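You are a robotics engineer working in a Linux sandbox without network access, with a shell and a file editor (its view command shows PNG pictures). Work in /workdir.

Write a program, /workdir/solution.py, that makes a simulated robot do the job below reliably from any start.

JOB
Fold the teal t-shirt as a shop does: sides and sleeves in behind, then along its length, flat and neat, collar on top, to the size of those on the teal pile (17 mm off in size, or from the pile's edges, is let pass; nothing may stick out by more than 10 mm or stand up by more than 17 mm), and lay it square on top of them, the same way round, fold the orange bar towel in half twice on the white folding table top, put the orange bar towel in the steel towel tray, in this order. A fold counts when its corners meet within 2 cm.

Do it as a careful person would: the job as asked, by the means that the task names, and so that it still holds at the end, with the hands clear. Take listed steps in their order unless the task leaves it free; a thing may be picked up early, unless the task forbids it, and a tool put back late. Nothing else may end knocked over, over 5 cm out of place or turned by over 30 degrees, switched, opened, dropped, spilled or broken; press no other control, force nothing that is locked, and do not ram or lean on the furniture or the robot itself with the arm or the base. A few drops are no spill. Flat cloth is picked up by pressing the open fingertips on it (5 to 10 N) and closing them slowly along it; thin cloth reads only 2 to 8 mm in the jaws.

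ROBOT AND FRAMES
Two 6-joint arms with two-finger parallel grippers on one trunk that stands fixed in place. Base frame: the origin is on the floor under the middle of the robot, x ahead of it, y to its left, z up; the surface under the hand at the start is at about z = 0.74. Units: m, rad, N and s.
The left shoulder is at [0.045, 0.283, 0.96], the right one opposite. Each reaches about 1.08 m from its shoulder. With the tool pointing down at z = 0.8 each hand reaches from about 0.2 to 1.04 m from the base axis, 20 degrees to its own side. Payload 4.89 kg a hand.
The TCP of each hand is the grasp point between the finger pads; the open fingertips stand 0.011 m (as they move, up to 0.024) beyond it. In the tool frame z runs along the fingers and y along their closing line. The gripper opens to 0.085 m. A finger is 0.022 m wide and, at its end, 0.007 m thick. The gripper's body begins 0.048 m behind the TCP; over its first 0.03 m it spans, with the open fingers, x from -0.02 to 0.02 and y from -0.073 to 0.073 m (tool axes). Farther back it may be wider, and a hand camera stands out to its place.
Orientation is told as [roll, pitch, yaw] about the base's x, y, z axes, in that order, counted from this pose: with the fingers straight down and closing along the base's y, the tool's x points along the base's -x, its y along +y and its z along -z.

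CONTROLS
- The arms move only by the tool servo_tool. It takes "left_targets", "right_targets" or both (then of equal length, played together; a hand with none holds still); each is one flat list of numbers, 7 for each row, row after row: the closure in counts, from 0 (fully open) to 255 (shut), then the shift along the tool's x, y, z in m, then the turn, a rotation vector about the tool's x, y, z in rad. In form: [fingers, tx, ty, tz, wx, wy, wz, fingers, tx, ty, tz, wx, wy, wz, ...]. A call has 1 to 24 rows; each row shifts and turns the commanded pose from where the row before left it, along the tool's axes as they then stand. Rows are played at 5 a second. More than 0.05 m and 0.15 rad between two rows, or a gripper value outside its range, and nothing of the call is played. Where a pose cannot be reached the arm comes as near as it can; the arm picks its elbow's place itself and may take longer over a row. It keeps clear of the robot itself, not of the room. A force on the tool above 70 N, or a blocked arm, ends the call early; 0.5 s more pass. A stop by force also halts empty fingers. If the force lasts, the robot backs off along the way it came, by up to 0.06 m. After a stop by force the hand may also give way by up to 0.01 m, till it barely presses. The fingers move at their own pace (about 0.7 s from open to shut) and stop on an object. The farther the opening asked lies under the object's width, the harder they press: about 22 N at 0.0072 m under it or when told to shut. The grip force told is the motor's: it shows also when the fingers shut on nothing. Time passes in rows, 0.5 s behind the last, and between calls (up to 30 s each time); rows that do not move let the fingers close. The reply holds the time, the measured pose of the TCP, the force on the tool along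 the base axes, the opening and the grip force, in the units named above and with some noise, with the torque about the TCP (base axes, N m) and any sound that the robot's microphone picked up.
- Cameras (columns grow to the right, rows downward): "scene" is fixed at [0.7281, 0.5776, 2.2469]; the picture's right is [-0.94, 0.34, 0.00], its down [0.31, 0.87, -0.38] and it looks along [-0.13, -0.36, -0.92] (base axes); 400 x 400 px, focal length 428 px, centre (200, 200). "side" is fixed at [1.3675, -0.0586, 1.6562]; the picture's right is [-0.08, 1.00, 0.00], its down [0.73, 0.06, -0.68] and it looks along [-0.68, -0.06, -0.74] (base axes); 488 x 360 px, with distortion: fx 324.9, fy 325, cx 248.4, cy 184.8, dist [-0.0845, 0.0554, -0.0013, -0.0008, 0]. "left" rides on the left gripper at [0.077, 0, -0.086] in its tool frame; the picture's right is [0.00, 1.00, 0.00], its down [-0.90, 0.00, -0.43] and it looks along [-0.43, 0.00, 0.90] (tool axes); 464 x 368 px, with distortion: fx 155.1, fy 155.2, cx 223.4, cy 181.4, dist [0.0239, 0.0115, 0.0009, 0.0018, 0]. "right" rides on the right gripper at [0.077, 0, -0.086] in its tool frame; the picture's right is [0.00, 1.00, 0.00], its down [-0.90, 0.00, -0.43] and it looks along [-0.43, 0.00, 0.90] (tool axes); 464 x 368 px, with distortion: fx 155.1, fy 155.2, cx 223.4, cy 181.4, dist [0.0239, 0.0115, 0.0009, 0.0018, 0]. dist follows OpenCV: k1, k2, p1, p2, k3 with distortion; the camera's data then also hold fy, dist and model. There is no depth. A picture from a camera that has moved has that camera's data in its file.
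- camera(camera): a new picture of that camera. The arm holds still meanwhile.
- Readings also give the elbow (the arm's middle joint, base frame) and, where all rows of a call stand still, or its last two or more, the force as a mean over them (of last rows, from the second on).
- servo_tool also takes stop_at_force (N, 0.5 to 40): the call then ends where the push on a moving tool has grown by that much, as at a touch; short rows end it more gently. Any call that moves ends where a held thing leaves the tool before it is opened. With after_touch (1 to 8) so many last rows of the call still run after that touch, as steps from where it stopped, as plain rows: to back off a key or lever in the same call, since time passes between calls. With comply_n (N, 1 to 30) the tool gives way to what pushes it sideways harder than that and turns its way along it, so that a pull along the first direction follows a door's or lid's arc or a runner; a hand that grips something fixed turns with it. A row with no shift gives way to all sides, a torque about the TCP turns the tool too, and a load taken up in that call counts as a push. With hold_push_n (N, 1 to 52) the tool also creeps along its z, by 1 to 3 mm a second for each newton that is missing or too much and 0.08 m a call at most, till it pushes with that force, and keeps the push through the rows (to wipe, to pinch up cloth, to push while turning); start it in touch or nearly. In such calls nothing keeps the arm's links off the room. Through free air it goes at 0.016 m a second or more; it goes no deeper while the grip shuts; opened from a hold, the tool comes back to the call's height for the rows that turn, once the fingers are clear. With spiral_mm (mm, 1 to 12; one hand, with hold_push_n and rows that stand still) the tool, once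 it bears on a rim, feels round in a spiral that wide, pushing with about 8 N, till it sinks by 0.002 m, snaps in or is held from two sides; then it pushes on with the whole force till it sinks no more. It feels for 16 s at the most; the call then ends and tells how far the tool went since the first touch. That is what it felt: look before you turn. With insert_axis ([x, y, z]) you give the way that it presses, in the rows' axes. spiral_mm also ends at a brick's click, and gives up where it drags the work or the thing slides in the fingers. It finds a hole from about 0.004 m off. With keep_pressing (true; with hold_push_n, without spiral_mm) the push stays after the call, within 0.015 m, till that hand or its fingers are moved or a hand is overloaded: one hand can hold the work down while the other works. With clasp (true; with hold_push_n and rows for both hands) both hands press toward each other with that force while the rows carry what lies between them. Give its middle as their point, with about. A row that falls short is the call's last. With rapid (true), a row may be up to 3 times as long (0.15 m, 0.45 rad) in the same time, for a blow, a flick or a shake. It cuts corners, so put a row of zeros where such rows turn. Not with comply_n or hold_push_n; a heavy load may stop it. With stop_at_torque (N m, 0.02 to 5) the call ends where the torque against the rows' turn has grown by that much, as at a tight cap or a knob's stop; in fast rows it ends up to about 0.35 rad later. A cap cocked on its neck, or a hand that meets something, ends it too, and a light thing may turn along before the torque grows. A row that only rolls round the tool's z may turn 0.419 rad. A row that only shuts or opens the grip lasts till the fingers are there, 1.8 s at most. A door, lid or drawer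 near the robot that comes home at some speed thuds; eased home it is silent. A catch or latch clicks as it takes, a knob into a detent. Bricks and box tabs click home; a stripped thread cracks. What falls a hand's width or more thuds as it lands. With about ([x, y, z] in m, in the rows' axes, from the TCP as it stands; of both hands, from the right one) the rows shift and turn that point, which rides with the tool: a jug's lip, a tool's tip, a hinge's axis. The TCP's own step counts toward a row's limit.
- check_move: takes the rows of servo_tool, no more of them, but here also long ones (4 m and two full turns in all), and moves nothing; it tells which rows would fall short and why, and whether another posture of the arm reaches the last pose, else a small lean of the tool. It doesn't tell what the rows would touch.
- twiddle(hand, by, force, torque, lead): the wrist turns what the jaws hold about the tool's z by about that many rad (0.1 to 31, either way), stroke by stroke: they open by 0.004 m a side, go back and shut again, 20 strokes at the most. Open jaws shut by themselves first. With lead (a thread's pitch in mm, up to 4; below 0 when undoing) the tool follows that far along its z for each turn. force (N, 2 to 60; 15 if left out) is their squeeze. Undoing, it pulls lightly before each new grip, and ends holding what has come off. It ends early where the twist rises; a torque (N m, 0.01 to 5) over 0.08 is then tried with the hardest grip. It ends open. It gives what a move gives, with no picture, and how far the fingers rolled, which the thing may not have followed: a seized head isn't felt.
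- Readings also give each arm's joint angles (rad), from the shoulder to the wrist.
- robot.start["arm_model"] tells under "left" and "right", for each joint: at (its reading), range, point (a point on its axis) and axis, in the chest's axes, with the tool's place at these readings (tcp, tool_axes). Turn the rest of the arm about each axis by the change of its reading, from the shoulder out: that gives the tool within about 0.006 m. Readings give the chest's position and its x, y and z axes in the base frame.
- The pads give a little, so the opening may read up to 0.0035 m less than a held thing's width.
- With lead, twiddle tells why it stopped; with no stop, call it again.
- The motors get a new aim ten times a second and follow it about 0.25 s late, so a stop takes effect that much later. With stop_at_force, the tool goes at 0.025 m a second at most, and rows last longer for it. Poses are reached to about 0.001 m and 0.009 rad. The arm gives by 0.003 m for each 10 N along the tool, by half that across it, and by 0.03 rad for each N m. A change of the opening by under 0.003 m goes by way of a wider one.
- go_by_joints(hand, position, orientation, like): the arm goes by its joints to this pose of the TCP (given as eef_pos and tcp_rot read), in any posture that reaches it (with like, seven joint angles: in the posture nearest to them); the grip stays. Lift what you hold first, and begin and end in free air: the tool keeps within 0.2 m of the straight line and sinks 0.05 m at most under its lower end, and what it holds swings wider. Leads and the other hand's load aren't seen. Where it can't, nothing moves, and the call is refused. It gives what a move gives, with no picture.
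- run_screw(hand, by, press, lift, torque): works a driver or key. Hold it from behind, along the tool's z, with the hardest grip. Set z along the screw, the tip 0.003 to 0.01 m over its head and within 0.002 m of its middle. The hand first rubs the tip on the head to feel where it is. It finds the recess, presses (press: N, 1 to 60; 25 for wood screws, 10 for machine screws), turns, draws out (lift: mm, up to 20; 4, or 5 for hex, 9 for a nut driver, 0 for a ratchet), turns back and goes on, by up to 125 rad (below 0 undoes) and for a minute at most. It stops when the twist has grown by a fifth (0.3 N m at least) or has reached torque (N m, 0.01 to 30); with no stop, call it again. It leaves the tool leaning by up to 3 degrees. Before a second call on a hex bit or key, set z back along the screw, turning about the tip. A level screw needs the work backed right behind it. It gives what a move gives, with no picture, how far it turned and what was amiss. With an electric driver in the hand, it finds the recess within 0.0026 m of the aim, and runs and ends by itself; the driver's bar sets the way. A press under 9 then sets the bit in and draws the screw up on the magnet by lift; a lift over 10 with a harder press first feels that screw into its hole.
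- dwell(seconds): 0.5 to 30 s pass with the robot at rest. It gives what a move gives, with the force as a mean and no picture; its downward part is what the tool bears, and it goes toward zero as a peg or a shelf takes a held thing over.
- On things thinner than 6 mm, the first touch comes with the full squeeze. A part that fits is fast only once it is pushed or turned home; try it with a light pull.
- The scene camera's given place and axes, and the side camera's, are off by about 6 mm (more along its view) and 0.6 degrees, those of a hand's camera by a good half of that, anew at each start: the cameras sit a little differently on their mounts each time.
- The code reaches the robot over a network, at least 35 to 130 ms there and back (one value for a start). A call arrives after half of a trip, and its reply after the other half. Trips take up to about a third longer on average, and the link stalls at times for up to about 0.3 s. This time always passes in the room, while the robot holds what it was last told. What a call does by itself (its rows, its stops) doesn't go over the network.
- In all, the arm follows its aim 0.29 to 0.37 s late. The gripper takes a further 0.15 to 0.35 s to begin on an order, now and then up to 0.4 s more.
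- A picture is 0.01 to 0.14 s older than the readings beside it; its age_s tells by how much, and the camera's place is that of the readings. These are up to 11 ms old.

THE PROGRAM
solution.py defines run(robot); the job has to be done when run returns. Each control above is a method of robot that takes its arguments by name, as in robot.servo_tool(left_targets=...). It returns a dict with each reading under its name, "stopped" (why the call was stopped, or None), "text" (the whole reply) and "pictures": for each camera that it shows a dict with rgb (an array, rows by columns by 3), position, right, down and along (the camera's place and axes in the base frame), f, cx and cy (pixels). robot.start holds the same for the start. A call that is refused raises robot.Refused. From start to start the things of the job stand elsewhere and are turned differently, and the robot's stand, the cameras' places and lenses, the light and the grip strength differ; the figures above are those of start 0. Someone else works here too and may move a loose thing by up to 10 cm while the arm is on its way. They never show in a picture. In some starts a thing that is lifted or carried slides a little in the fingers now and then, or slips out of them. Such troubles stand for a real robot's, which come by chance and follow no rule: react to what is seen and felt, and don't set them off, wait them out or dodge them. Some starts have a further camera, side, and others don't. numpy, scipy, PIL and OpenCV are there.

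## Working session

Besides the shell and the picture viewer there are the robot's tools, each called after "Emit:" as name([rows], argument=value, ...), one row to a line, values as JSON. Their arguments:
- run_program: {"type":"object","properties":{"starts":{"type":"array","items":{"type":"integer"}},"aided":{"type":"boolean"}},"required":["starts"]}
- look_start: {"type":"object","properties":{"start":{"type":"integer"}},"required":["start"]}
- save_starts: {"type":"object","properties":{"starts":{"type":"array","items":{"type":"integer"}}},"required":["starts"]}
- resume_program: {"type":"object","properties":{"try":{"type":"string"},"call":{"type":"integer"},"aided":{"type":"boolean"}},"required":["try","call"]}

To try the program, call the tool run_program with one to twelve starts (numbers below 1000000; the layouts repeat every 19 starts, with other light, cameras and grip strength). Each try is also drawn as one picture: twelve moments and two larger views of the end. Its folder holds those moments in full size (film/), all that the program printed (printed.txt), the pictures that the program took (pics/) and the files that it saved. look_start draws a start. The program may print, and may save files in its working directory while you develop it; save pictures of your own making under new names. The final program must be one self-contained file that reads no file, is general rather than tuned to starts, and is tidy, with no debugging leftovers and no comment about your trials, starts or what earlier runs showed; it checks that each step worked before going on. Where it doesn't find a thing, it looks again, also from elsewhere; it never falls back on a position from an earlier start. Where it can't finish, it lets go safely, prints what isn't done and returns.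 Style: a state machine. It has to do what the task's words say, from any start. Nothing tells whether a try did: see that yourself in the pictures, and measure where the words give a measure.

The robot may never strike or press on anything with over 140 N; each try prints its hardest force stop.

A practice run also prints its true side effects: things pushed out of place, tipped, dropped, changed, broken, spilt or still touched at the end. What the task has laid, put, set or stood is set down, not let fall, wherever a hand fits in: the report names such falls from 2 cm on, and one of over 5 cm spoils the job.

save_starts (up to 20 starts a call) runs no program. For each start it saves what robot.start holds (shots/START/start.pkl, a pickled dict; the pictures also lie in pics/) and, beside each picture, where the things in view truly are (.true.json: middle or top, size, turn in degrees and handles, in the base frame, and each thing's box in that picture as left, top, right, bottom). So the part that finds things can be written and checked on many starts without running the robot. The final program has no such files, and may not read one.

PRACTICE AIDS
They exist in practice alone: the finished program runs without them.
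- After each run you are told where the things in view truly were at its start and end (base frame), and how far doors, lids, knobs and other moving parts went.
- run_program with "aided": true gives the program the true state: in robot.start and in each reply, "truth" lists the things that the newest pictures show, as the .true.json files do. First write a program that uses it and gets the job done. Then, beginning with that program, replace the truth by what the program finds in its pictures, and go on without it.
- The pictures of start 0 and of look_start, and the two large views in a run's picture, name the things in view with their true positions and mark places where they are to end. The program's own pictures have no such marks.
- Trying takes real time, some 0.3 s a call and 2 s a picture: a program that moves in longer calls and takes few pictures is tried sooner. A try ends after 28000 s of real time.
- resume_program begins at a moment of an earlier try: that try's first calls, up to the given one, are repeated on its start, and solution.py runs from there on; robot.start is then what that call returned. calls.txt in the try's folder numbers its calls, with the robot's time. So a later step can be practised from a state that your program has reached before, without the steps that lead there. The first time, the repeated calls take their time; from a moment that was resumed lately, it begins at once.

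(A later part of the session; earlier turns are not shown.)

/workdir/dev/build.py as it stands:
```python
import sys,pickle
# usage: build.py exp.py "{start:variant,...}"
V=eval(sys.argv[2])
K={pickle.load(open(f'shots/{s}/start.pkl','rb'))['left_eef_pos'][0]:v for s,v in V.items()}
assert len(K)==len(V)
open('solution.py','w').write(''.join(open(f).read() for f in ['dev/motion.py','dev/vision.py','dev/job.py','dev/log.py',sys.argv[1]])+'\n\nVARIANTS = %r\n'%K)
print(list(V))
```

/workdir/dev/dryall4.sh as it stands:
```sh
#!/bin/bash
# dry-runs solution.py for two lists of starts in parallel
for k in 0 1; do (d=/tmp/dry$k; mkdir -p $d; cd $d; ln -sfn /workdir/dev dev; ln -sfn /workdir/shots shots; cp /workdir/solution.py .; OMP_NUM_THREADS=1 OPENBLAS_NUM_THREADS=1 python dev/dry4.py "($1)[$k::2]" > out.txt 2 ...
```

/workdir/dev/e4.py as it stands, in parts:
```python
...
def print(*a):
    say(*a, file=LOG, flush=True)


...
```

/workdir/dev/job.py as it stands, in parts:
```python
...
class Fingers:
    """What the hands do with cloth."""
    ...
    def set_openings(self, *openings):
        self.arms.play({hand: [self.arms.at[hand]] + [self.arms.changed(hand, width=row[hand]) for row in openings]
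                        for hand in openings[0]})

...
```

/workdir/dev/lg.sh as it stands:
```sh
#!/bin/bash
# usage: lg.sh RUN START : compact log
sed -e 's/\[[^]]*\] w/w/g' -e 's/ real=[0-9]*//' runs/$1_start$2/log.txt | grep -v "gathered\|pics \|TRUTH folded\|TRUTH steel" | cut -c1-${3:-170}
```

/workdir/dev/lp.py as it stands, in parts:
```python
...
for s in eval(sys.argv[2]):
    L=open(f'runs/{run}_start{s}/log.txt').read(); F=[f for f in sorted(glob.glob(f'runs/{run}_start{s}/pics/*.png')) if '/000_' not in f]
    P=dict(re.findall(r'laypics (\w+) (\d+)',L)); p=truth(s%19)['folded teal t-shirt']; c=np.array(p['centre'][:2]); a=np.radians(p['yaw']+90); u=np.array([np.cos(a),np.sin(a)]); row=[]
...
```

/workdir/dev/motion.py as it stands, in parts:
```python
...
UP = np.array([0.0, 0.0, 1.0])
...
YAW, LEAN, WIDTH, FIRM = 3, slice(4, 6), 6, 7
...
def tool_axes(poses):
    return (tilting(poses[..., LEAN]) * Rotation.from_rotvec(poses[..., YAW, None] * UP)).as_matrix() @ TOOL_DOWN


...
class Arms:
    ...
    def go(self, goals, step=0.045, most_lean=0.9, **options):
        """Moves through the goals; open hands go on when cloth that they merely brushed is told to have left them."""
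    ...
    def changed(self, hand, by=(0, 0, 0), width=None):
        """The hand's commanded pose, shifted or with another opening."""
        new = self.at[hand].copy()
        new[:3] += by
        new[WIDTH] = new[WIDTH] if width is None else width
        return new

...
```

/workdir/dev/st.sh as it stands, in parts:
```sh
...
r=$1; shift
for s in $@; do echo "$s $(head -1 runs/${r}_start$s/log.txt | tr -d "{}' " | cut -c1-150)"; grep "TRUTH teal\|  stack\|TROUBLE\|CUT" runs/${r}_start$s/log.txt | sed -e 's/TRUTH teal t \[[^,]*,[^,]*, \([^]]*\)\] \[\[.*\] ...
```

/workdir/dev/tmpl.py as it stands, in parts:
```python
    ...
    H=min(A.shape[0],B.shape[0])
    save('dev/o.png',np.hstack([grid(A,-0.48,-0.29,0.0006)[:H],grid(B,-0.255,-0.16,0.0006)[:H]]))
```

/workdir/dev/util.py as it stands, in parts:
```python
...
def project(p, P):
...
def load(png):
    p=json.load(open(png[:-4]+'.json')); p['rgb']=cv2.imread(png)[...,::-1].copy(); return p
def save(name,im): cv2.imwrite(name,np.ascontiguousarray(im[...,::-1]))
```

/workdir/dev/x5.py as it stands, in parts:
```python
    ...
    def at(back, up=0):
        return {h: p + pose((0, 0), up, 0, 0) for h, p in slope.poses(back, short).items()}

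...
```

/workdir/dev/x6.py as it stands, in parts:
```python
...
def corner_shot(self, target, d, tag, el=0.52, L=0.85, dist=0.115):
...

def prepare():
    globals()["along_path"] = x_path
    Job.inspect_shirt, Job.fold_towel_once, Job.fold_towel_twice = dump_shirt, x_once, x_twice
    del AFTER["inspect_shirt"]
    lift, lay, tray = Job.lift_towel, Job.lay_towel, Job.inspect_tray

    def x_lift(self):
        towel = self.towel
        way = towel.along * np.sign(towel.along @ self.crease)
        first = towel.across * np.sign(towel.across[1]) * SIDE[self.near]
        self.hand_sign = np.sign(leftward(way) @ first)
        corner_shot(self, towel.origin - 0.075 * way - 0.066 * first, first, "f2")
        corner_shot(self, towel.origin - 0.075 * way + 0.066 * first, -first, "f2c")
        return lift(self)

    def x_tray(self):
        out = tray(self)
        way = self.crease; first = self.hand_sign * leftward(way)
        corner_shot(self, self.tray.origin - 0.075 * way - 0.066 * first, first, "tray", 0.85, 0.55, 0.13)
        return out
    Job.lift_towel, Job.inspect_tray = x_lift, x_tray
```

```bash
cd /workdir; cat > /tmp/v.py <<'E'
L=0.8
VS=[{},dict(tip=1),dict(low=1),dict(tip=1,low=1),dict(lean=L),dict(tip=1,lean=L),dict(low=1,lean=L),dict(tip=1,low=1,lean=L),dict(mid=1),dict(mid=1,lean=L),dict(tip=1,mid=1,low=1),dict(tip=1,mid=1,low=1,lean=L)]
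S=[0,1,2,3,4,5,6,7,8,9,10,11]
print({s:dict(f1=VS[i],f2=VS[i]) for i,s in enumerate(S)})
E
python dev/build.py dev/x6.py "$(python /tmp/v.py)"; bash dev/dryall4.sh "[0,1,2,3,4,5,6,7,8,9,10,11]"; grep -v "gathered\|shut\|pics" /tmp/dry1/log.txt | cut -c1-220 | tail -90
```

```text
[0, 1, 2, 3, 4, 5, 6, 7, 8, 9, 10, 11]
Not done: the shirt is not folded and on the pile
START 0 calls 70 sim 187 cpu 4
Not done: the shirt is not folded and on the pile
START 2 calls 71 sim 196 cpu 4
Not done: the shirt is not folded and on the pile
START 4 calls 71 sim 192 cpu 4
Not done: the shirt is not folded and on the pile
START 6 calls 70 sim 191 cpu 4
Not done: the shirt is not folded and on the pile
START 8 calls 71 sim 191 cpu 4
Not done: the shirt is not folded and on the pile
START 10 calls 71 sim 189 cpu 4
Not done: the shirt is not folded and on the pile
START 1 calls 72 sim 192 cpu 4
Not done: the shirt is not folded and on the pile
START 3 calls 72 sim 199 cpu 4
Not done: the shirt is not folded and on the pile
START 5 calls 73 sim 202 cpu 5
INSPECT_TOWEL: a move is out of reach
Not done: the shirt is not folded and on the pile
START 7 calls 74 sim 199 cpu 5
Not done: the shirt is not folded and on the pile
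START 9 calls 70 sim 190 cpu 4
Not done: the shirt is not folded and on the pile
START 11 calls 72 sim 198 cpu 5
   fit [0.634  0.4033] 5.8 err 0.0013 0.0026 extent [-0.17  -0.132] [0.17  0.132]
SLIDE_TOWEL t=33.4
INSPECT_TOWEL t=42.2
   fit [0.63 0.08] 8.5 err 0.0012 0.0023 extent [-0.17  -0.132] [0.17  0.132]
FOLD_TOWEL_ONCE t=49.9
   carried t=67.4 real=15  | l [0.508, -0.081, 0.758, 0.149, 0.119, -0.791] w4.8 f22 Fz0.0 | r [0.794, -0.038, 0.758, 0.149, 0.119, -0.791] w4.8 f22 Fz0.0
INSPECT_TOWEL t=69.6
   TROUBLE a move is out of reach t=69.6 real=15  | l [0.513, -0.116, 0.842, 0.149, -0.041, -0.864] w20.0 f22 Fz0.0 | r [0.8, -0.073, 0.842, 0.149, 0.101, -0.778] w20.0 f22 Fz0.0
RECOVER t=69.6
FIND_THINGS t=73.3
INSPECT_TOWEL t=82.0
   fit [ 0.6428 -0.005 ] 8.5 err 0.0012 0.0023 extent [-0.17  -0.067] [0.17  0.067]
FOLD_TOWEL_TWICE t=90.5
   corner f1 104 0.4677 0.0295 0.989 0.1478
   carried t=109.7 real=17  | r [0.651, -0.059, 0.763, 1.719, 0.014, -0.094] w4.8 f22 Fz0.0
   carried t=117.3 real=17  | r [0.482, -0.084, 0.758, 1.719, -0.772, -0.223] w4.8 f22 Fz0.0 | l [0.467, 0.014, 0.758, -1.422, -0.804, -0.012] w4.8 f22 Fz0.0
INSPECT_TOWEL t=119.5
   fit [ 0.533  -0.0214] 8.5 err 0.0007 0.0015 extent [-0.085 -0.066] [0.085 0.066]
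LIFT_TOWEL t=130.5
   corner f2 109 0.5975 0.0549 0.1471 -0.9891
   corner f2c 110 0.6169 -0.0757 -0.1471 0.9891
   tray [ 0.846 -0.523] -65.0
   carried t=167.8 real=18  | r [0.539, -0.021, 0.93, -1.423, -0.0, -0.0] w4.8 f22 Fz0.0
LAY_TOWEL t=167.8
   carried t=171.1 real=18  | r [0.787, -0.396, 0.93, 0.436, -0.0, -0.0] w4.8 f22 Fz0.0
   carried t=174.7 real=18  | r [0.873, -0.58, 0.765, 0.436, -0.0, -0.0] w4.8 f22 Fz0.0
INSPECT_TRAY t=176.9
   tray [ 0.846 -0.523] -65.0
   corner tray 119 0.7545 -0.4829 0.9063 0.4226
END {'shirt': 'the shirt is not folded and on the pile'} t=198.7 real=19
{'f1': {'mid': 1, 'lean': 0.8}, 'f2': {'mid': 1, 'lean': 0.8}}
FIND_THINGS t=0.0
INSPECT_SHIRT t=8.7
INSPECT_TOWEL t=23.6
   fit [ 0.746  -0.3278] 5.8 err 0.0012 0.0026 extent [-0.17  -0.132] [0.17  0.132]
SLIDE_TOWEL t=34.6
INSPECT_TOWEL t=45.8
   fit [ 0.63 -0.08] 8.5 err 0.0012 0.0023 extent [-0.17  -0.132] [0.17  0.132]
FOLD_TOWEL_ONCE t=53.5
   carried t=70.0 real=21  | r [0.47, 0.007, 0.77, 0.149, -0.119, 0.791] w4.8 f22 Fz0.0 | l [0.757, 0.05, 0.77, 0.149, -0.119, 0.791] w4.8 f22 Fz0.0
INSPECT_TOWEL t=72.2
   fit [ 0.6218 -0.0256] 8.6 err 0.0008 0.0017 extent [-0.17  -0.066] [0.17  0.066]
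FOLD_TOWEL_TWICE t=84.2
   corner f1 133 0.4646 -0.11 0.9889 0.1488
   carried t=103.2 real=21  | l [0.614, 0.028, 0.763, -1.421, -0.014, 0.095] w4.8 f22 Fz0.0
   carried t=109.5 real=21  | l [0.475, 0.007, 0.77, -1.421, -0.804, -0.013] w4.8 f22 Fz0.0 | r [0.49, -0.09, 0.77, 1.72, -0.772, -0.224] w4.8 f22 Fz0.0
INSPECT_TOWEL t=111.7
   fit [ 0.5427 -0.0375] 8.5 err 0.0007 0.0015 extent [-0.085 -0.066] [0.085 0.066]
LIFT_TOWEL t=122.7
   corner f2 138 0.6266 -0.0918 -0.147 0.9891
   corner f2c 139 0.6072 0.0388 0.147 -0.9891
   tray [0.49  0.531] -65.0
   carried t=160.2 real=22  | l [0.549, -0.037, 0.93, 1.718, -0.0, -0.0] w4.8 f22 Fz0.0
LAY_TOWEL t=160.2
   carried t=163.5 real=22  | l [0.549, 0.404, 0.93, 0.436, -0.0, -0.0] w4.8 f22 Fz0.0
   carried t=167.1 real=22  | l [0.463, 0.588, 0.765, 0.436, -0.0, -0.0] w4.8 f22 Fz0.0
INSPECT_TRAY t=169.3
   tray [0.491 0.531] -65.0
   corner tray 148 0.4629 0.4351 0.9063 0.4226
END {'shirt': 'the shirt is not folded and on the pile'} t=190.1 real=23
{'f1': {'tip': 1, 'mid': 1, 'low': 1, 'lean': 0.8}, 'f2': {'tip': 1, 'mid': 1, 'low': 1, 'lean': 0.8}}
FIND_THINGS t=0.0
INSPECT_SHIRT t=8.7
INSPECT_TOWEL t=24.0
   fit [ 0.759  -0.4918] 5.8 err 0.0013 0.0025 extent [-0.17  -0.132] [0.17  0.132]
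SLIDE_TOWEL t=35.2
INSPECT_TOWEL t=48.0
   fit [ 0.63 -0.08] 8.5 err 0.0012 0.0022 extent [-0.17  -0.131] [0.17  0.132]
FOLD_TOWEL_ONCE t=55.7
   carried t=73.4 real=25  | r [0.461, 0.068, 0.758, 0.149, -0.119, 0.791] w4.8 f22 Fz0.0 | l [0.748, 0.111, 0.758, 0.149, -0.119, 0.791] w4.8 f22 Fz0.0
INSPECT_TOWEL t=75.6
   fit [0.6127 0.0347] 8.6 err 0.0008 0.0017 extent [-0.17  -0.066] [0.169 0.066]
FOLD_TOWEL_TWICE t=88.0
   corner f1 162 0.4555 -0.0496 0.9889 0.1488
   carried t=109.3 real=26  | l [0.605, 0.089, 0.763, -1.421, -0.014, 0.095] w4.8 f22 Fz0.0
   carried t=117.3 real=26  | l [0.406, 0.059, 0.758, -1.421, -0.804, -0.013] w4.8 f22 Fz0.0 | r [0.421, -0.039, 0.758, 1.72, -0.772, -0.224] w4.8 f22 Fz0.0
INSPECT_TOWEL t=119.5
   fit [0.4733 0.0138] 8.5 err 0.0007 0.0015 extent [-0.085 -0.066] [0.085 0.066]
LIFT_TOWEL t=131.5
   corner f2 167 0.5572 -0.0405 -0.1472 0.9891
   corner f2c 168 0.5378 0.0901 0.1472 -0.9891
   tray [0.498 0.361] 42.0
   carried t=167.2 real=27  | l [0.479, 0.015, 0.93, 1.719, -0.0, -0.0] w4.8 f22 Fz0.0
LAY_TOWEL t=167.2
   carried t=171.3 real=27  | l [0.394, 0.267, 0.93, -0.838, -0.0, -0.0] w4.8 f22 Fz0.0
   carried t=174.9 real=27  | l [0.545, 0.403, 0.765, -0.838, -0.0, -0.0] w4.8 f22 Fz0.0
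INSPECT_TRAY t=177.1
   tray [0.499 0.361] 42.0
   corner tray 177 0.3991 0.3599 0.6691 -0.7431
END {'shirt': 'the shirt is not folded and on the pile'} t=197.5 real=28
```

```bash
cd /workdir; python - <<'E'
s=open('dev/x6.py').read()
s=s.replace('''        corner_shot(self, towel.origin - 0.075 * way + 0.066 * first, -first, "f2c")\n''','')
s=s.replace('''def prepare():
''','''def x_let_go(self, hands, width, drift=(0, 0)):
    self.set_openings(dict.fromkeys(hands, width))
    goals = {}
    for hand in hands:
        out = np.append(drift, 0) - 0.035 * tool_axes(self.arms.at[hand])[:, 2]
        goals[hand] = [self.arms.changed(hand, out), self.arms.changed(hand, out + 0.06 * UP)]
        goals[hand][1][LEAN] *= 0.3
    self.arms.go(goals, step=0.025, most_lean=1.0)


def prepare():
    Fingers.let_go = x_let_go
''')
open('dev/x6.py','w').write(s)
E
python dev/build.py dev/x6.py "$(python /tmp/v.py)"; bash dev/dryall4.sh "[0,1,2,3,4,5,6,7,8,9,10,11]" | grep -v "Not done: the shirt is not folded and on the pile$"
```

```text
[0, 1, 2, 3, 4, 5, 6, 7, 8, 9, 10, 11]
START 0 calls 68 sim 181 cpu 4
START 2 calls 69 sim 191 cpu 4
START 4 calls 69 sim 185 cpu 4
START 6 calls 68 sim 185 cpu 5
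START 8 calls 69 sim 186 cpu 4
START 10 calls 70 sim 185 cpu 4
START 1 calls 71 sim 188 cpu 4
START 3 calls 70 sim 195 cpu 4
START 5 calls 72 sim 197 cpu 5
START 7 calls 70 sim 186 cpu 4
START 9 calls 68 sim 184 cpu 4
START 11 calls 70 sim 191 cpu 5
```

Emit:
run_program(starts=[0,1,2,3,4,5,6,7,8,9,10,11], aided=true)

```text
start 0: the program ran to its end; ended at 217 s after 99 calls; force stops 0; side effects: none; picture: runs/018_start0/film.png
truly, at the start (base frame, m): teal t-shirt middle [0.689, 0.05, 0.742]; orange bar towel middle [0.774, -0.39, 0.741]; white folding table top top [0.62, 0.05, 0.74], turned 90.0 degrees; towel tray top [0.432, 0.435, 0.744], turned -90.0 degrees; folded teal t-shirt middle [0.74, 0.412, 0.771], turned 119.0 degrees; folded teal t-shirt middle [0.738, 0.423, 0.75], turned 116.0 degrees; steel towel tray middle [0.432, 0.435, 0.75], turned -90.0 degrees
truly, at the end (base frame, m): teal t-shirt middle [0.804, 0.411, 0.813]; orange bar towel middle [0.429, 0.433, 0.748]; white folding table top top [0.62, 0.05, 0.74], turned 90.0 degrees; towel tray top [0.432, 0.435, 0.744], turned -90.0 degrees; steel towel tray middle [0.432, 0.435, 0.75], turned -90.0 degrees; folded teal t-shirt middle [0.74, 0.412, 0.771], turned 119.0 degrees; folded teal t-shirt middle [0.738, 0.423, 0.75], turned 116.0 degrees
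Not done: the shirt is not folded and on the pile

start 1: the program ran to its end; ended at 233 s after 102 calls; force stops 0; side effects: none; picture: runs/018_start1/film.png
truly, at the start (base frame, m): teal t-shirt middle [0.661, -0.05, 0.742]; orange bar towel middle [0.619, 0.413, 0.741]; white folding table top top [0.73, -0.05, 0.74], turned -90.0 degrees; towel tray top [0.885, -0.49, 0.744], turned 56.0 degrees; folded teal t-shirt middle [0.581, -0.372, 0.771], turned -100.0 degrees; folded teal t-shirt middle [0.577, -0.384, 0.75], turned -103.0 degrees
truly, at the end (base frame, m): teal t-shirt middle [0.524, -0.35, 0.815]; orange bar towel middle [0.884, -0.484, 0.748]; white folding table top top [0.73, -0.05, 0.74], turned -90.0 degrees; towel tray top [0.885, -0.49, 0.744], turned 56.0 degrees; folded teal t-shirt middle [0.581, -0.372, 0.771], turned -100.0 degrees; folded teal t-shirt middle [0.577, -0.384, 0.75], turned -103.0 degrees
Not done: the shirt is not folded and on the pile

start 2: the program ran to its end; ended at 227 s after 99 calls; force stops 0; side effects: none; picture: runs/018_start2/film.png
truly, at the start (base frame, m): teal t-shirt middle [0.739, -0.05, 0.742]; orange bar towel middle [0.785, -0.514, 0.741]; white folding table top top [0.67, -0.05, 0.74], turned 90.0 degrees; towel tray top [0.543, 0.374, 0.744], turned 8.0 degrees; folded teal t-shirt middle [0.834, 0.295, 0.771], turned 94.0 degrees; folded teal t-shirt middle [0.832, 0.301, 0.75], turned 92.0 degrees; steel towel tray middle [0.543, 0.374, 0.75], turned 8.0 degrees
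truly, at the end (base frame, m): teal t-shirt middle [0.899, 0.281, 0.809]; orange bar towel middle [0.542, 0.373, 0.748]; white folding table top top [0.67, -0.05, 0.74], turned 90.0 degrees; towel tray top [0.543, 0.374, 0.744], turned 8.0 degrees; steel towel tray middle [0.543, 0.374, 0.75], turned 8.0 degrees
Not done: the shirt is not folded and on the pile

start 3: the program ran to its end; ended at 250 s after 102 calls; force stops 0; side effects: none; picture: runs/018_start3/film.png
truly, at the start (base frame, m): teal t-shirt middle [0.689, -0.001, 0.742]; orange bar towel middle [0.755, -0.452, 0.741]; white folding table top top [0.62, 0.0, 0.74], turned 90.0 degrees; towel tray top [0.516, 0.42, 0.744], turned 166.0 degrees; steel towel tray middle [0.516, 0.42, 0.75], turned 166.0 degrees
truly, at the end (base frame, m): teal t-shirt middle [0.896, 0.376, 0.815]; orange bar towel middle [0.519, 0.416, 0.748]; white folding table top top [0.62, 0.0, 0.74], turned 90.0 degrees; towel tray top [0.516, 0.42, 0.744], turned 166.0 degrees; steel towel tray middle [0.516, 0.42, 0.75], turned 166.0 degrees
Not done: the shirt is not folded and on the pile

start 4: the program ran to its end; ended at 244 s after 101 calls; force stops 0; side effects: none; picture: runs/018_start4/film.png
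truly, at the start (base frame, m): teal t-shirt middle [0.639, 0.1, 0.742]; orange bar towel middle [0.689, -0.357, 0.741]; white folding table top top [0.57, 0.1, 0.74], turned 90.0 degrees; towel tray top [0.428, 0.576, 0.744], turned 92.0 degrees; folded teal t-shirt middle [0.697, 0.438, 0.771], turned 79.0 degrees; folded teal t-shirt middle [0.7, 0.449, 0.75], turned 76.0 degrees
truly, at the end (base frame, m): teal t-shirt middle [0.76, 0.404, 0.811]; orange bar towel middle [0.426, 0.573, 0.748]; white folding table top top [0.57, 0.1, 0.74], turned 90.0 degrees; towel tray top [0.428, 0.576, 0.744], turned 92.0 degrees; steel towel tray middle [0.428, 0.576, 0.75], turned 92.0 degrees; folded teal t-shirt middle [0.697, 0.438, 0.771], turned 79.0 degrees; folded teal t-shirt middle [0.7, 0.449, 0.75], turned 76.0 degrees
Not done: the shirt is not folded and on the pile

start 5: the program ran to its end; ended at 229 s after 102 calls; force stops 0; side effects: none; picture: runs/018_start5/film.png
truly, at the start (base frame, m): teal t-shirt middle [0.661, -0.05, 0.742]; orange bar towel middle [0.595, 0.401, 0.741]; white folding table top top [0.73, -0.05, 0.74], turned -90.0 degrees; towel tray top [0.915, -0.502, 0.744], turned -8.0 degrees; folded teal t-shirt middle [0.569, -0.418, 0.771], turned -104.0 degrees; folded teal t-shirt middle [0.565, -0.428, 0.75], turned -106.0 degrees
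truly, at the end (base frame, m): teal t-shirt middle [0.503, -0.417, 0.808]; orange bar towel middle [0.915, -0.497, 0.748]; white folding table top top [0.73, -0.05, 0.74], turned -90.0 degrees; towel tray top [0.915, -0.502, 0.744], turned -8.0 degrees; folded teal t-shirt middle [0.569, -0.418, 0.771], turned -104.0 degrees; folded teal t-shirt middle [0.565, -0.428, 0.75], turned -106.0 degrees
Not done: the shirt is not folded and on the pile

start 6: the program ran to its end; ended at 234 s after 99 calls; force stops 0; side effects: none; picture: runs/018_start6/film.png
truly, at the start (base frame, m): teal t-shirt middle [0.689, 0.05, 0.742]; orange bar towel middle [0.761, -0.377, 0.741]; white folding table top top [0.62, 0.05, 0.74], turned 90.0 degrees; towel tray top [0.437, 0.504, 0.744], turned 108.0 degrees; folded teal t-shirt middle [0.774, 0.404, 0.771], turned 82.0 degrees; folded teal t-shirt middle [0.777, 0.418, 0.75], turned 80.0 degrees; steel towel tray middle [0.437, 0.504, 0.75], turned 108.0 degrees
truly, at the end (base frame, m): teal t-shirt middle [0.843, 0.389, 0.809]; orange bar towel middle [0.438, 0.5, 0.748]; white folding table top top [0.62, 0.05, 0.74], turned 90.0 degrees; towel tray top [0.437, 0.504, 0.744], turned 108.0 degrees; steel towel tray middle [0.437, 0.504, 0.75], turned 108.0 degrees; folded teal t-shirt middle [0.774, 0.404, 0.771], turned 82.0 degrees
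Not done: the shirt is not folded and on the pile

start 7: the program ran to its end; ended at 239 s after 103 calls; force stops 0; side effects: none; picture: runs/018_start7/film.png
truly, at the start (base frame, m): teal t-shirt middle [0.661, -0.05, 0.742]; orange bar towel middle [0.634, 0.403, 0.741]; white folding table top top [0.73, -0.05, 0.74], turned -90.0 degrees; towel tray top [0.846, -0.523, 0.744], turned 116.0 degrees; folded teal t-shirt middle [0.549, -0.399, 0.771], turned -81.0 degrees; folded teal t-shirt middle [0.551, -0.402, 0.75], turned -84.0 degrees
truly, at the end (base frame, m): teal t-shirt middle [0.484, -0.377, 0.816]; orange bar towel middle [0.842, -0.525, 0.747]; white folding table top top [0.73, -0.05, 0.74], turned -90.0 degrees; towel tray top [0.846, -0.523, 0.744], turned 116.0 degrees; folded teal t-shirt middle [0.549, -0.399, 0.771], turned -81.0 degrees; folded teal t-shirt middle [0.551, -0.402, 0.75], turned -84.0 degrees
Not done: the shirt is not folded and on the pile

start 8: the program ran to its end; ended at 216 s after 99 calls; force stops 0; side effects: none; picture: runs/018_start8/film.png
truly, at the start (base frame, m): teal t-shirt middle [0.639, 0.0, 0.742]; orange bar towel middle [0.68, -0.456, 0.741]; white folding table top top [0.57, 0.0, 0.74], turned 90.0 degrees; towel tray top [0.426, 0.453, 0.744], turned -144.0 degrees; folded teal t-shirt middle [0.738, 0.384, 0.771], turned 106.0 degrees; folded teal t-shirt middle [0.736, 0.386, 0.75], turned 103.0 degrees
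truly, at the end (base frame, m): teal t-shirt middle [0.817, 0.375, 0.809]; orange bar towel middle [0.426, 0.449, 0.748]; white folding table top top [0.57, 0.0, 0.74], turned 90.0 degrees; towel tray top [0.426, 0.453, 0.744], turned -144.0 degrees; steel towel tray middle [0.426, 0.453, 0.75], turned -144.0 degrees; folded teal t-shirt middle [0.738, 0.384, 0.771], turned 106.0 degrees; folded teal t-shirt middle [0.736, 0.386, 0.75], turned 103.0 degrees
Not done: the shirt is not folded and on the pile

start 9: the program ran to its end; ended at 243 s after 99 calls; force stops 0; side effects: none; picture: runs/018_start9/film.png
truly, at the start (base frame, m): teal t-shirt middle [0.689, 0.1, 0.742]; orange bar towel middle [0.746, -0.328, 0.741]; white folding table top top [0.62, 0.1, 0.74], turned 90.0 degrees; towel tray top [0.491, 0.531, 0.744], turned -64.0 degrees; folded teal t-shirt middle [0.779, 0.421, 0.771], turned 92.0 degrees; folded teal t-shirt middle [0.779, 0.429, 0.75], turned 90.0 degrees
truly, at the end (base frame, m): teal t-shirt middle [0.848, 0.401, 0.814]; orange bar towel middle [0.481, 0.527, 0.749]; white folding table top top [0.62, 0.1, 0.74], turned 90.0 degrees; towel tray top [0.491, 0.531, 0.744], turned -64.0 degrees; steel towel tray middle [0.491, 0.531, 0.75], turned -64.0 degrees; folded teal t-shirt middle [0.779, 0.421, 0.771], turned 92.0 degrees
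Not done: the shirt is not folded and on the pile; the towel lies over the tray's rim; the towel's corners do not meet

start 10: the program ran to its end; ended at 222 s after 99 calls; force stops 0; side effects: none; picture: runs/018_start10/film.png
truly, at the start (base frame, m): teal t-shirt middle [0.661, -0.05, 0.742]; orange bar towel middle [0.637, 0.411, 0.741]; white folding table top top [0.73, -0.05, 0.74], turned -90.0 degrees; towel tray top [0.906, -0.454, 0.744], turned 64.0 degrees; folded teal t-shirt middle [0.565, -0.38, 0.771], turned -75.0 degrees; folded teal t-shirt middle [0.567, -0.383, 0.75], turned -77.0 degrees
truly, at the end (base frame, m): teal t-shirt middle [0.491, -0.368, 0.808]; orange bar towel middle [0.903, -0.452, 0.748]; white folding table top top [0.73, -0.05, 0.74], turned -90.0 degrees; towel tray top [0.906, -0.454, 0.744], turned 64.0 degrees; folded teal t-shirt middle [0.565, -0.38, 0.771], turned -75.0 degrees; folded teal t-shirt middle [0.567, -0.383, 0.75], turned -77.0 degrees
Not done: the shirt is not folded and on the pile

start 11: the program ran to its end; ended at 219 s after 97 calls; force stops 0; side effects: none; picture: runs/018_start11/film.png
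truly, at the start (base frame, m): teal t-shirt middle [0.689, -0.05, 0.742]; orange bar towel middle [0.759, -0.492, 0.741]; white folding table top top [0.62, -0.05, 0.74], turned 90.0 degrees; towel tray top [0.499, 0.361, 0.744], turned -139.0 degrees; folded teal t-shirt middle [0.801, 0.272, 0.771], turned 87.0 degrees; steel towel tray middle [0.499, 0.361, 0.75], turned -139.0 degrees
truly, at the end (base frame, m): teal t-shirt middle [0.873, 0.257, 0.81]; orange bar towel middle [0.497, 0.364, 0.749]; white folding table top top [0.62, -0.05, 0.74], turned 90.0 degrees; towel tray top [0.499, 0.361, 0.744], turned -139.0 degrees; steel towel tray middle [0.499, 0.361, 0.75], turned -139.0 degrees
Not done: the shirt is not folded and on the pile; the towel lies over the tray's rim; the towel's corners do not meet
```

```bash
cd /workdir; cat > dev/co.py <<'E'
"""co.py RUN starts tag cols: corner shots redrawn on the vertical plane through the target (0.25 mm/px, ticks 10 mm)"""
import sys,glob; sys.path.insert(0,'dev')
from tmpl import *
run=sys.argv[1]; S=eval(sys.argv[2]); cols=int(sys.argv[4]); ims=[]; res=0.00025
for tag in sys.argv[3].split(','):
  for s in S:
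    F=[f for f in sorted(glob.glob(f'runs/{run}_start{s}/pics/*.png')) if '/000_' not in f]; LL=open(f'runs/{run}_start{s}/log.txt').read().split('\n')
    L=[l.split()[2:] for l in LL if l.strip().startswith('corner '+tag+' ')]
    X,Z=np.meshgrid(np.arange(-0.05,0.05,res),np.arange(0.03,-0.02,-res))
    if not L: ims.append(np.zeros(X.shape+(3,),np.uint8)); continue
    k=int(L[-1][0]); t=np.array(L[-1][1:3],float); d=np.array(L[-1][3:5],float); p=load(F[k]); r=np.array([d[1],-d[0]])
    P=np.concatenate([t+X[...,None]*r,0.74+Z[...,None]],-1); a,b=project(p,P)
    im=cv2.remap(p['rgb'],a.astype(np.float32)-0.5,b.astype(np.float32)-0.5,cv2.INTER_CUBIC)
    im=np.ascontiguousarray((255*(im/255.)**0.75).astype(np.uint8))
    for x in range(0,400,40): cv2.line(im,(x,190),(x,200),(0,0,255),1)
    cv2.putText(im,f'{s} {tag}',(4,16),0,0.6,(0,0,255),2); ims.append(im)
while len(ims)%cols: ims.append(ims[0]*0)
save('dev/o.png',np.vstack([np.hstack(ims[i:i+cols]) for i in range(0,len(ims),cols)]))
E
python dev/co.py 018 "range(12)" f1,f2 4; for s in 0 1 2 3 4 5 6 7 8 9 10 11; do echo "$s $(head -1 runs/018_start$s/log.txt | cut -d'}' -f1)"; grep "  fit" runs/018_start$s/log.txt | tail -2 | cut -d' ' -f5- | sed 's/.*err/   err/'; grep "shut t\|TROUBLE\|CUT\|nocorner" runs/018_start$s/log.txt | sed -e 's/\[[^]]*\] w/w/g' -e 's/ real=[0-9]*//' -e 's/Fz[-0-9.]*//g' -e 's/shut t=[0-9.]*//' | tr '\n' ' '; echo; done
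```

```text
0 {'f1': {
   err 0.0016 0.0080 extent [-0.178 -0.067] [0.176 0.067]
   err 0.0029 0.0063 extent [-0.09  -0.069] [0.091 0.069]
     | l w6.7 f3       | l w2.3 f22  | r w2.2 f22       | l w6.8 f3       | r w4.5 f22       | l w5.5 f16  
1 {'f1': {'tip': 1
   err 0.0014 0.0031 extent [-0.17  -0.066] [0.172 0.065]
   err 0.0012 0.0025 extent [-0.087 -0.066] [0.087 0.067]
     | r w4.1 f10       | l w2.4 f33  | r w2.1 f33       | r w4.6 f7       | l w4.9 f33       | r w6.5 f14  
2 {'f1': {'low': 1
   err 0.0012 0.0068 extent [-0.176 -0.066] [0.175 0.067]
   err 0.0022 0.0067 extent [-0.09  -0.068] [0.092 0.069]
     | l w5.3 f7       | l w2.4 f39  | r w2.6 f40       | l w3.1 f41       | r w4.3 f41       | l w4.9 f26  
3 {'f1': {'tip': 1, 'low': 1
   err 0.0023 0.0050 extent [-0.169 -0.064] [0.167 0.066]
   err 0.0025 0.0050 extent [-0.089 -0.07 ] [0.089 0.068]
     | l w7.2 f8       | l w5.0 f3  | r w2.3 f26       | l w5.5 f4       | r w4.9 f27       | l w7.3 f8  
4 {'f1': {'lean': 0.8
   err 0.0019 0.0032 extent [-0.171 -0.063] [0.17  0.064]
   err 0.0015 0.0051 extent [-0.089 -0.066] [0.09  0.067]
     | l w3.5 f23       | l w6.0 f2  | r w2.2 f23       | l w4.0 f23       | r w5.2 f23       | l w8.1 f6  
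5 {'f1': {'tip': 1, 'lean': 0.8
   err 0.0011 0.0025 extent [-0.17  -0.065] [0.17  0.065]
   err 0.0016 0.0044 extent [-0.089 -0.067] [0.088 0.067]
     | r w4.0 f10       | l w2.4 f40  | r w2.4 f39       | r w3.0 f40       | l w4.6 f40       | r w4.9 f39     nocorner tray left 
6 {'f1': {'low': 1, 'lean': 0.8
   err 0.0009 0.0029 extent [-0.171 -0.066] [0.171 0.066]
   err 0.0025 0.0075 extent [-0.092 -0.068] [0.09  0.069]
     | l w7.2 f5       | l w2.7 f5  | r w2.6 f6       | l w3.7 f28       | r w4.5 f18       | l w7.7 f4  
7 {'f1': {'tip': 1, 'low': 1, 'lean': 0.8
   err 0.0018 0.0030 extent [-0.168 -0.064] [0.168 0.064]
   err 0.0016 0.0042 extent [-0.089 -0.066] [0.088 0.067]
     | r w4.4 f6       | l w7.1 f3  | r w2.5 f22       | r w6.6 f6       | l w5.2 f22       | r w5.8 f16  
8 {'f1': {'mid': 1
   err 0.0013 0.0032 extent [-0.172 -0.065] [0.171 0.065]
   err 0.0011 0.0026 extent [-0.087 -0.067] [0.087 0.066]
     | l w6.2 f16       | l w5.6 f2  | r w2.4 f21       | l w6.3 f4       | r w5.8 f21       | l w5.8 f14  
9 {'f1': {'mid': 1, 'lean': 0.8
   err 0.0015 0.0037 extent [-0.171 -0.065] [0.168 0.065]
   err 0.0015 0.0050 extent [-0.088 -0.066] [0.09  0.067]
     | l w7.9 f6       | l w3.6 f4  | r w2.5 f24       | l w3.5 f23       | r w4.7 f24     CUT t=205.4 stopped in row 10 (left hand): the held thing left the tool; the commanded pose is now the measured one | l w16.5 f0  | r w85.5 f0       | l w6.0 f24  
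10 {'f1': {'tip': 1, 'mid': 1, 'low': 1
   err 0.0025 0.0052 extent [-0.167 -0.066] [0.169 0.064]
   err 0.0012 0.0032 extent [-0.086 -0.065] [0.085 0.067]
     | r w7.7 f5       | l w2.3 f27  | r w2.4 f22       | r w3.5 f24       | l w5.1 f27       | r w5.8 f19  
11 {'f1': {'tip': 1, 'mid': 1, 'low': 1, 'lean': 0.8
   err 0.0020 0.0034 extent [-0.17  -0.064] [0.17  0.064]
   err 0.0016 0.0044 extent [-0.088 -0.067] [0.089 0.066]
     | l w3.9 f32       | l w2.6 f31  | r w2.4 f32       | l w3.5 f32       | r w3.8 f32       | l w3.5 f32  
```

View /workdir/dev/o.png

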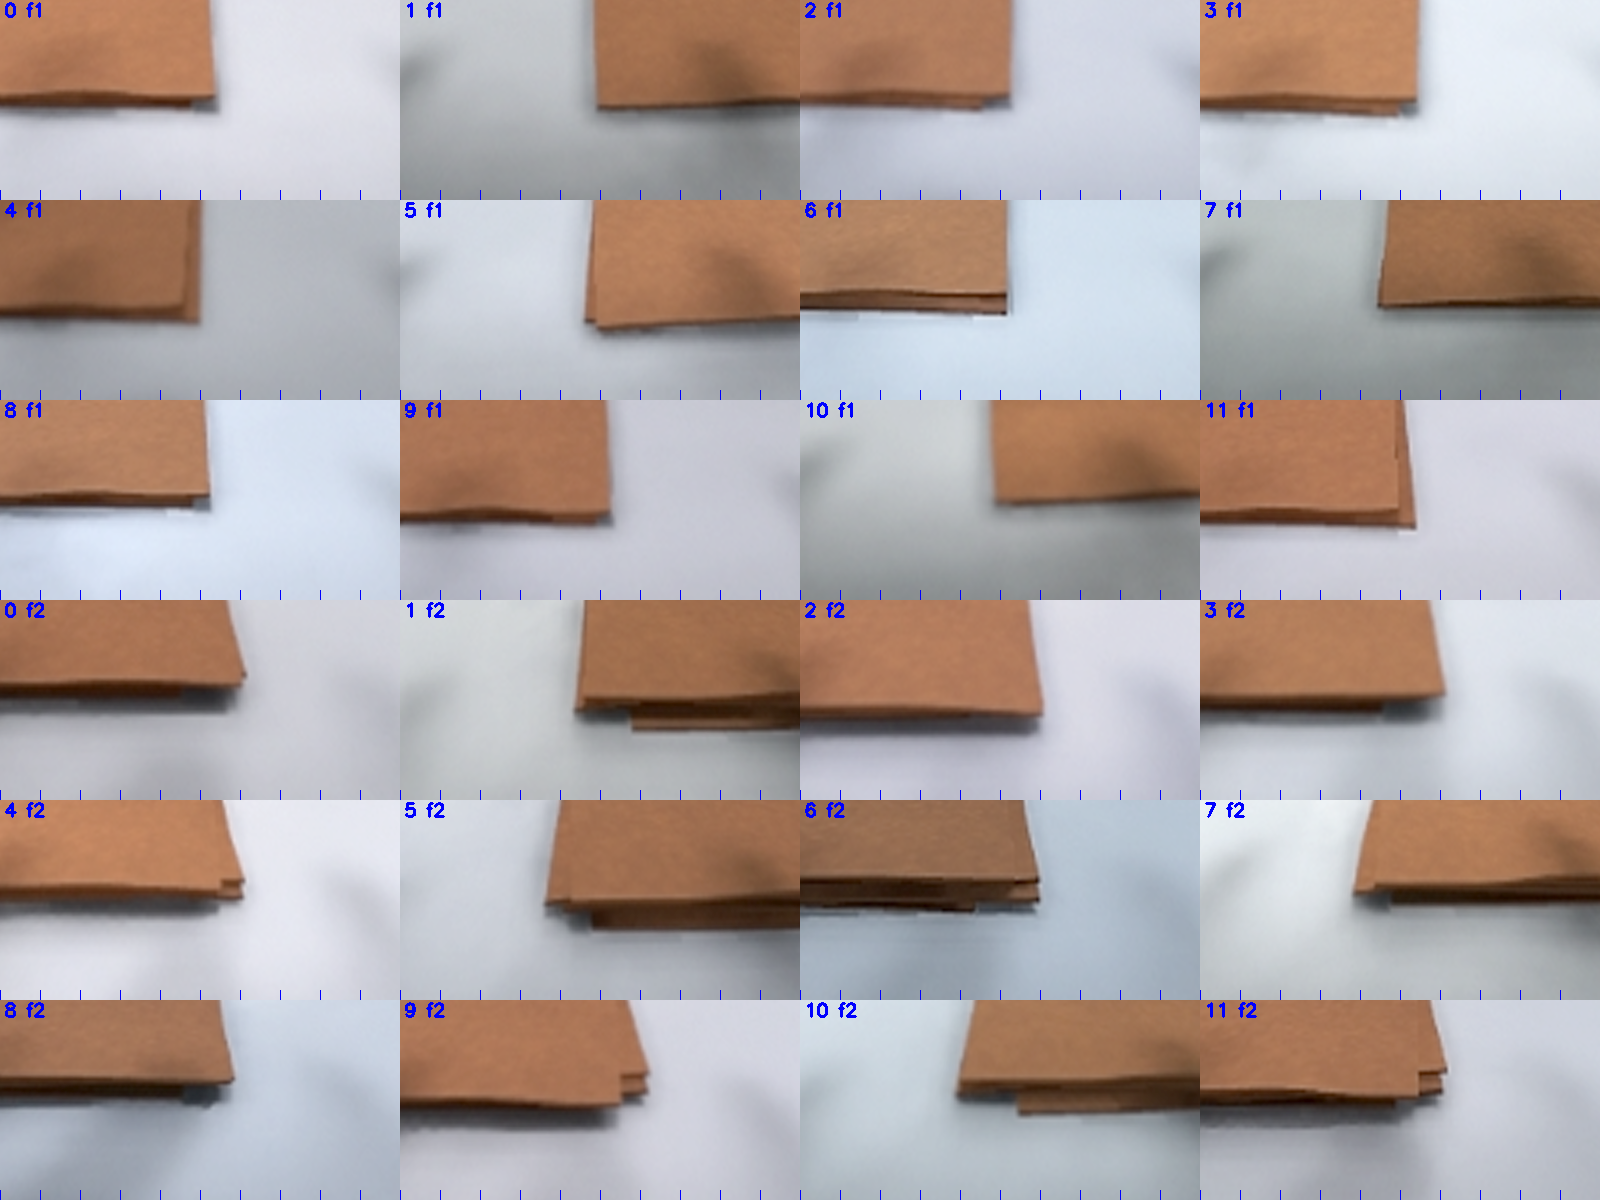

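```bash
cd /workdir; python dev/vw.py 018 "range(12)" FOLD_TOWEL_TWICE:-1:0:0.001,INSPECT_TRAY:-1:0:0.0013 6; cp dev/o.png dev/o0.png; python dev/co.py 018 "range(12)" tray 4; for s in 9 11 4; do echo == $s; bash dev/lg.sh 018 $s | sed -n '/^LIFT_TOWEL/,$p'; done
```

```text
== 9
LIFT_TOWEL t=173.7
   corner f2 18 0.6205 -0.0915 0.1182 0.993
   tray [0.489 0.53 ] -65.0
   CUT t=205.4 stopped in row 10 (left hand): the held thing left the tool; the commanded pose is now the measured one | l w16.5 f0 Fz2.0 | r w85.5 f0 Fz0.3
   shut t=206.8  | l w6.0 f24 Fz9.1
   carried t=209.5  | l w2.3 f23 Fz0.4
LAY_TOWEL t=209.5
   carried t=212.9  | l w2.3 f24 Fz0.1
   carried t=216.9  | l w2.3 f23 Fz0.2
INSPECT_TRAY t=220.4
   tray [0.49 0.53] -65.0
   TRUTH orange [0.481, 0.527, 0.749] [[0.396, 0.595, 0.757], [0.468, 0.423, 0.746], [0.577, 0.485, 0.761], [0.51, 0.626, 0.759]] 0.767
   corner tray 27 0.4619 0.4341 0.9063 0.4226
END {'shirt': 'the shirt is not folded and on the pile', 'tray': "the towel lies over the tray's rim", 'folds': "the towel's corners do not meet"} t=243.4
== 11
LIFT_TOWEL t=153.9
   corner f2 18 0.582 -0.016 0.1668 0.986
   tray [0.498 0.36 ] 42.0
   shut t=184.3  | l w3.5 f32 Fz12.2
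   carried t=186.8  | l w3.5 f32 Fz0.3
LAY_TOWEL t=186.8
   carried t=190.7  | l w3.1 f32 Fz-1.0
   carried t=194.5  | l w3.1 f32 Fz0.5
INSPECT_TRAY t=197.5
   tray [0.497 0.36 ] 42.0
   TRUTH orange [0.497, 0.364, 0.749] [[0.395, 0.339, 0.749], [0.491, 0.257, 0.76], [0.601, 0.368, 0.76], [0.533, 0.467, 0.757]] 0.766
   corner tray 27 0.3971 0.3589 0.6691 -0.7431
END {'shirt': 'the shirt is not folded and on the pile', 'tray': "the towel lies over the tray's rim", 'folds': "the towel's corners do not meet"} t=218.8
== 4
LIFT_TOWEL t=165.8
   corner f2 18 0.647 -0.1167 0.1571 0.9876
   tray [0.426 0.574] -87.0
   shut t=202.8  | l w8.1 f6 Fz4.3
   rebite t=206.0  | l w4.5 f23 Fz1.6
   carried t=208.6  | l w4.1 f23 Fz-0.2
LAY_TOWEL t=208.6
   carried t=212.6  | l w4.1 f23 Fz0.8
   carried t=216.6  | l w4.1 f23 Fz0.8
INSPECT_TRAY t=220.0
   tray [0.425 0.574] -87.0
   TRUTH orange [0.426, 0.573, 0.748] [[0.358, 0.652, 0.755], [0.369, 0.487, 0.749], [0.494, 0.496, 0.766], [0.487, 0.659, 0.76]] 0.766
   corner tray 27 0.363 0.4956 0.9986 0.0523
END {'shirt': 'the shirt is not folded and on the pile'} t=244.3
```

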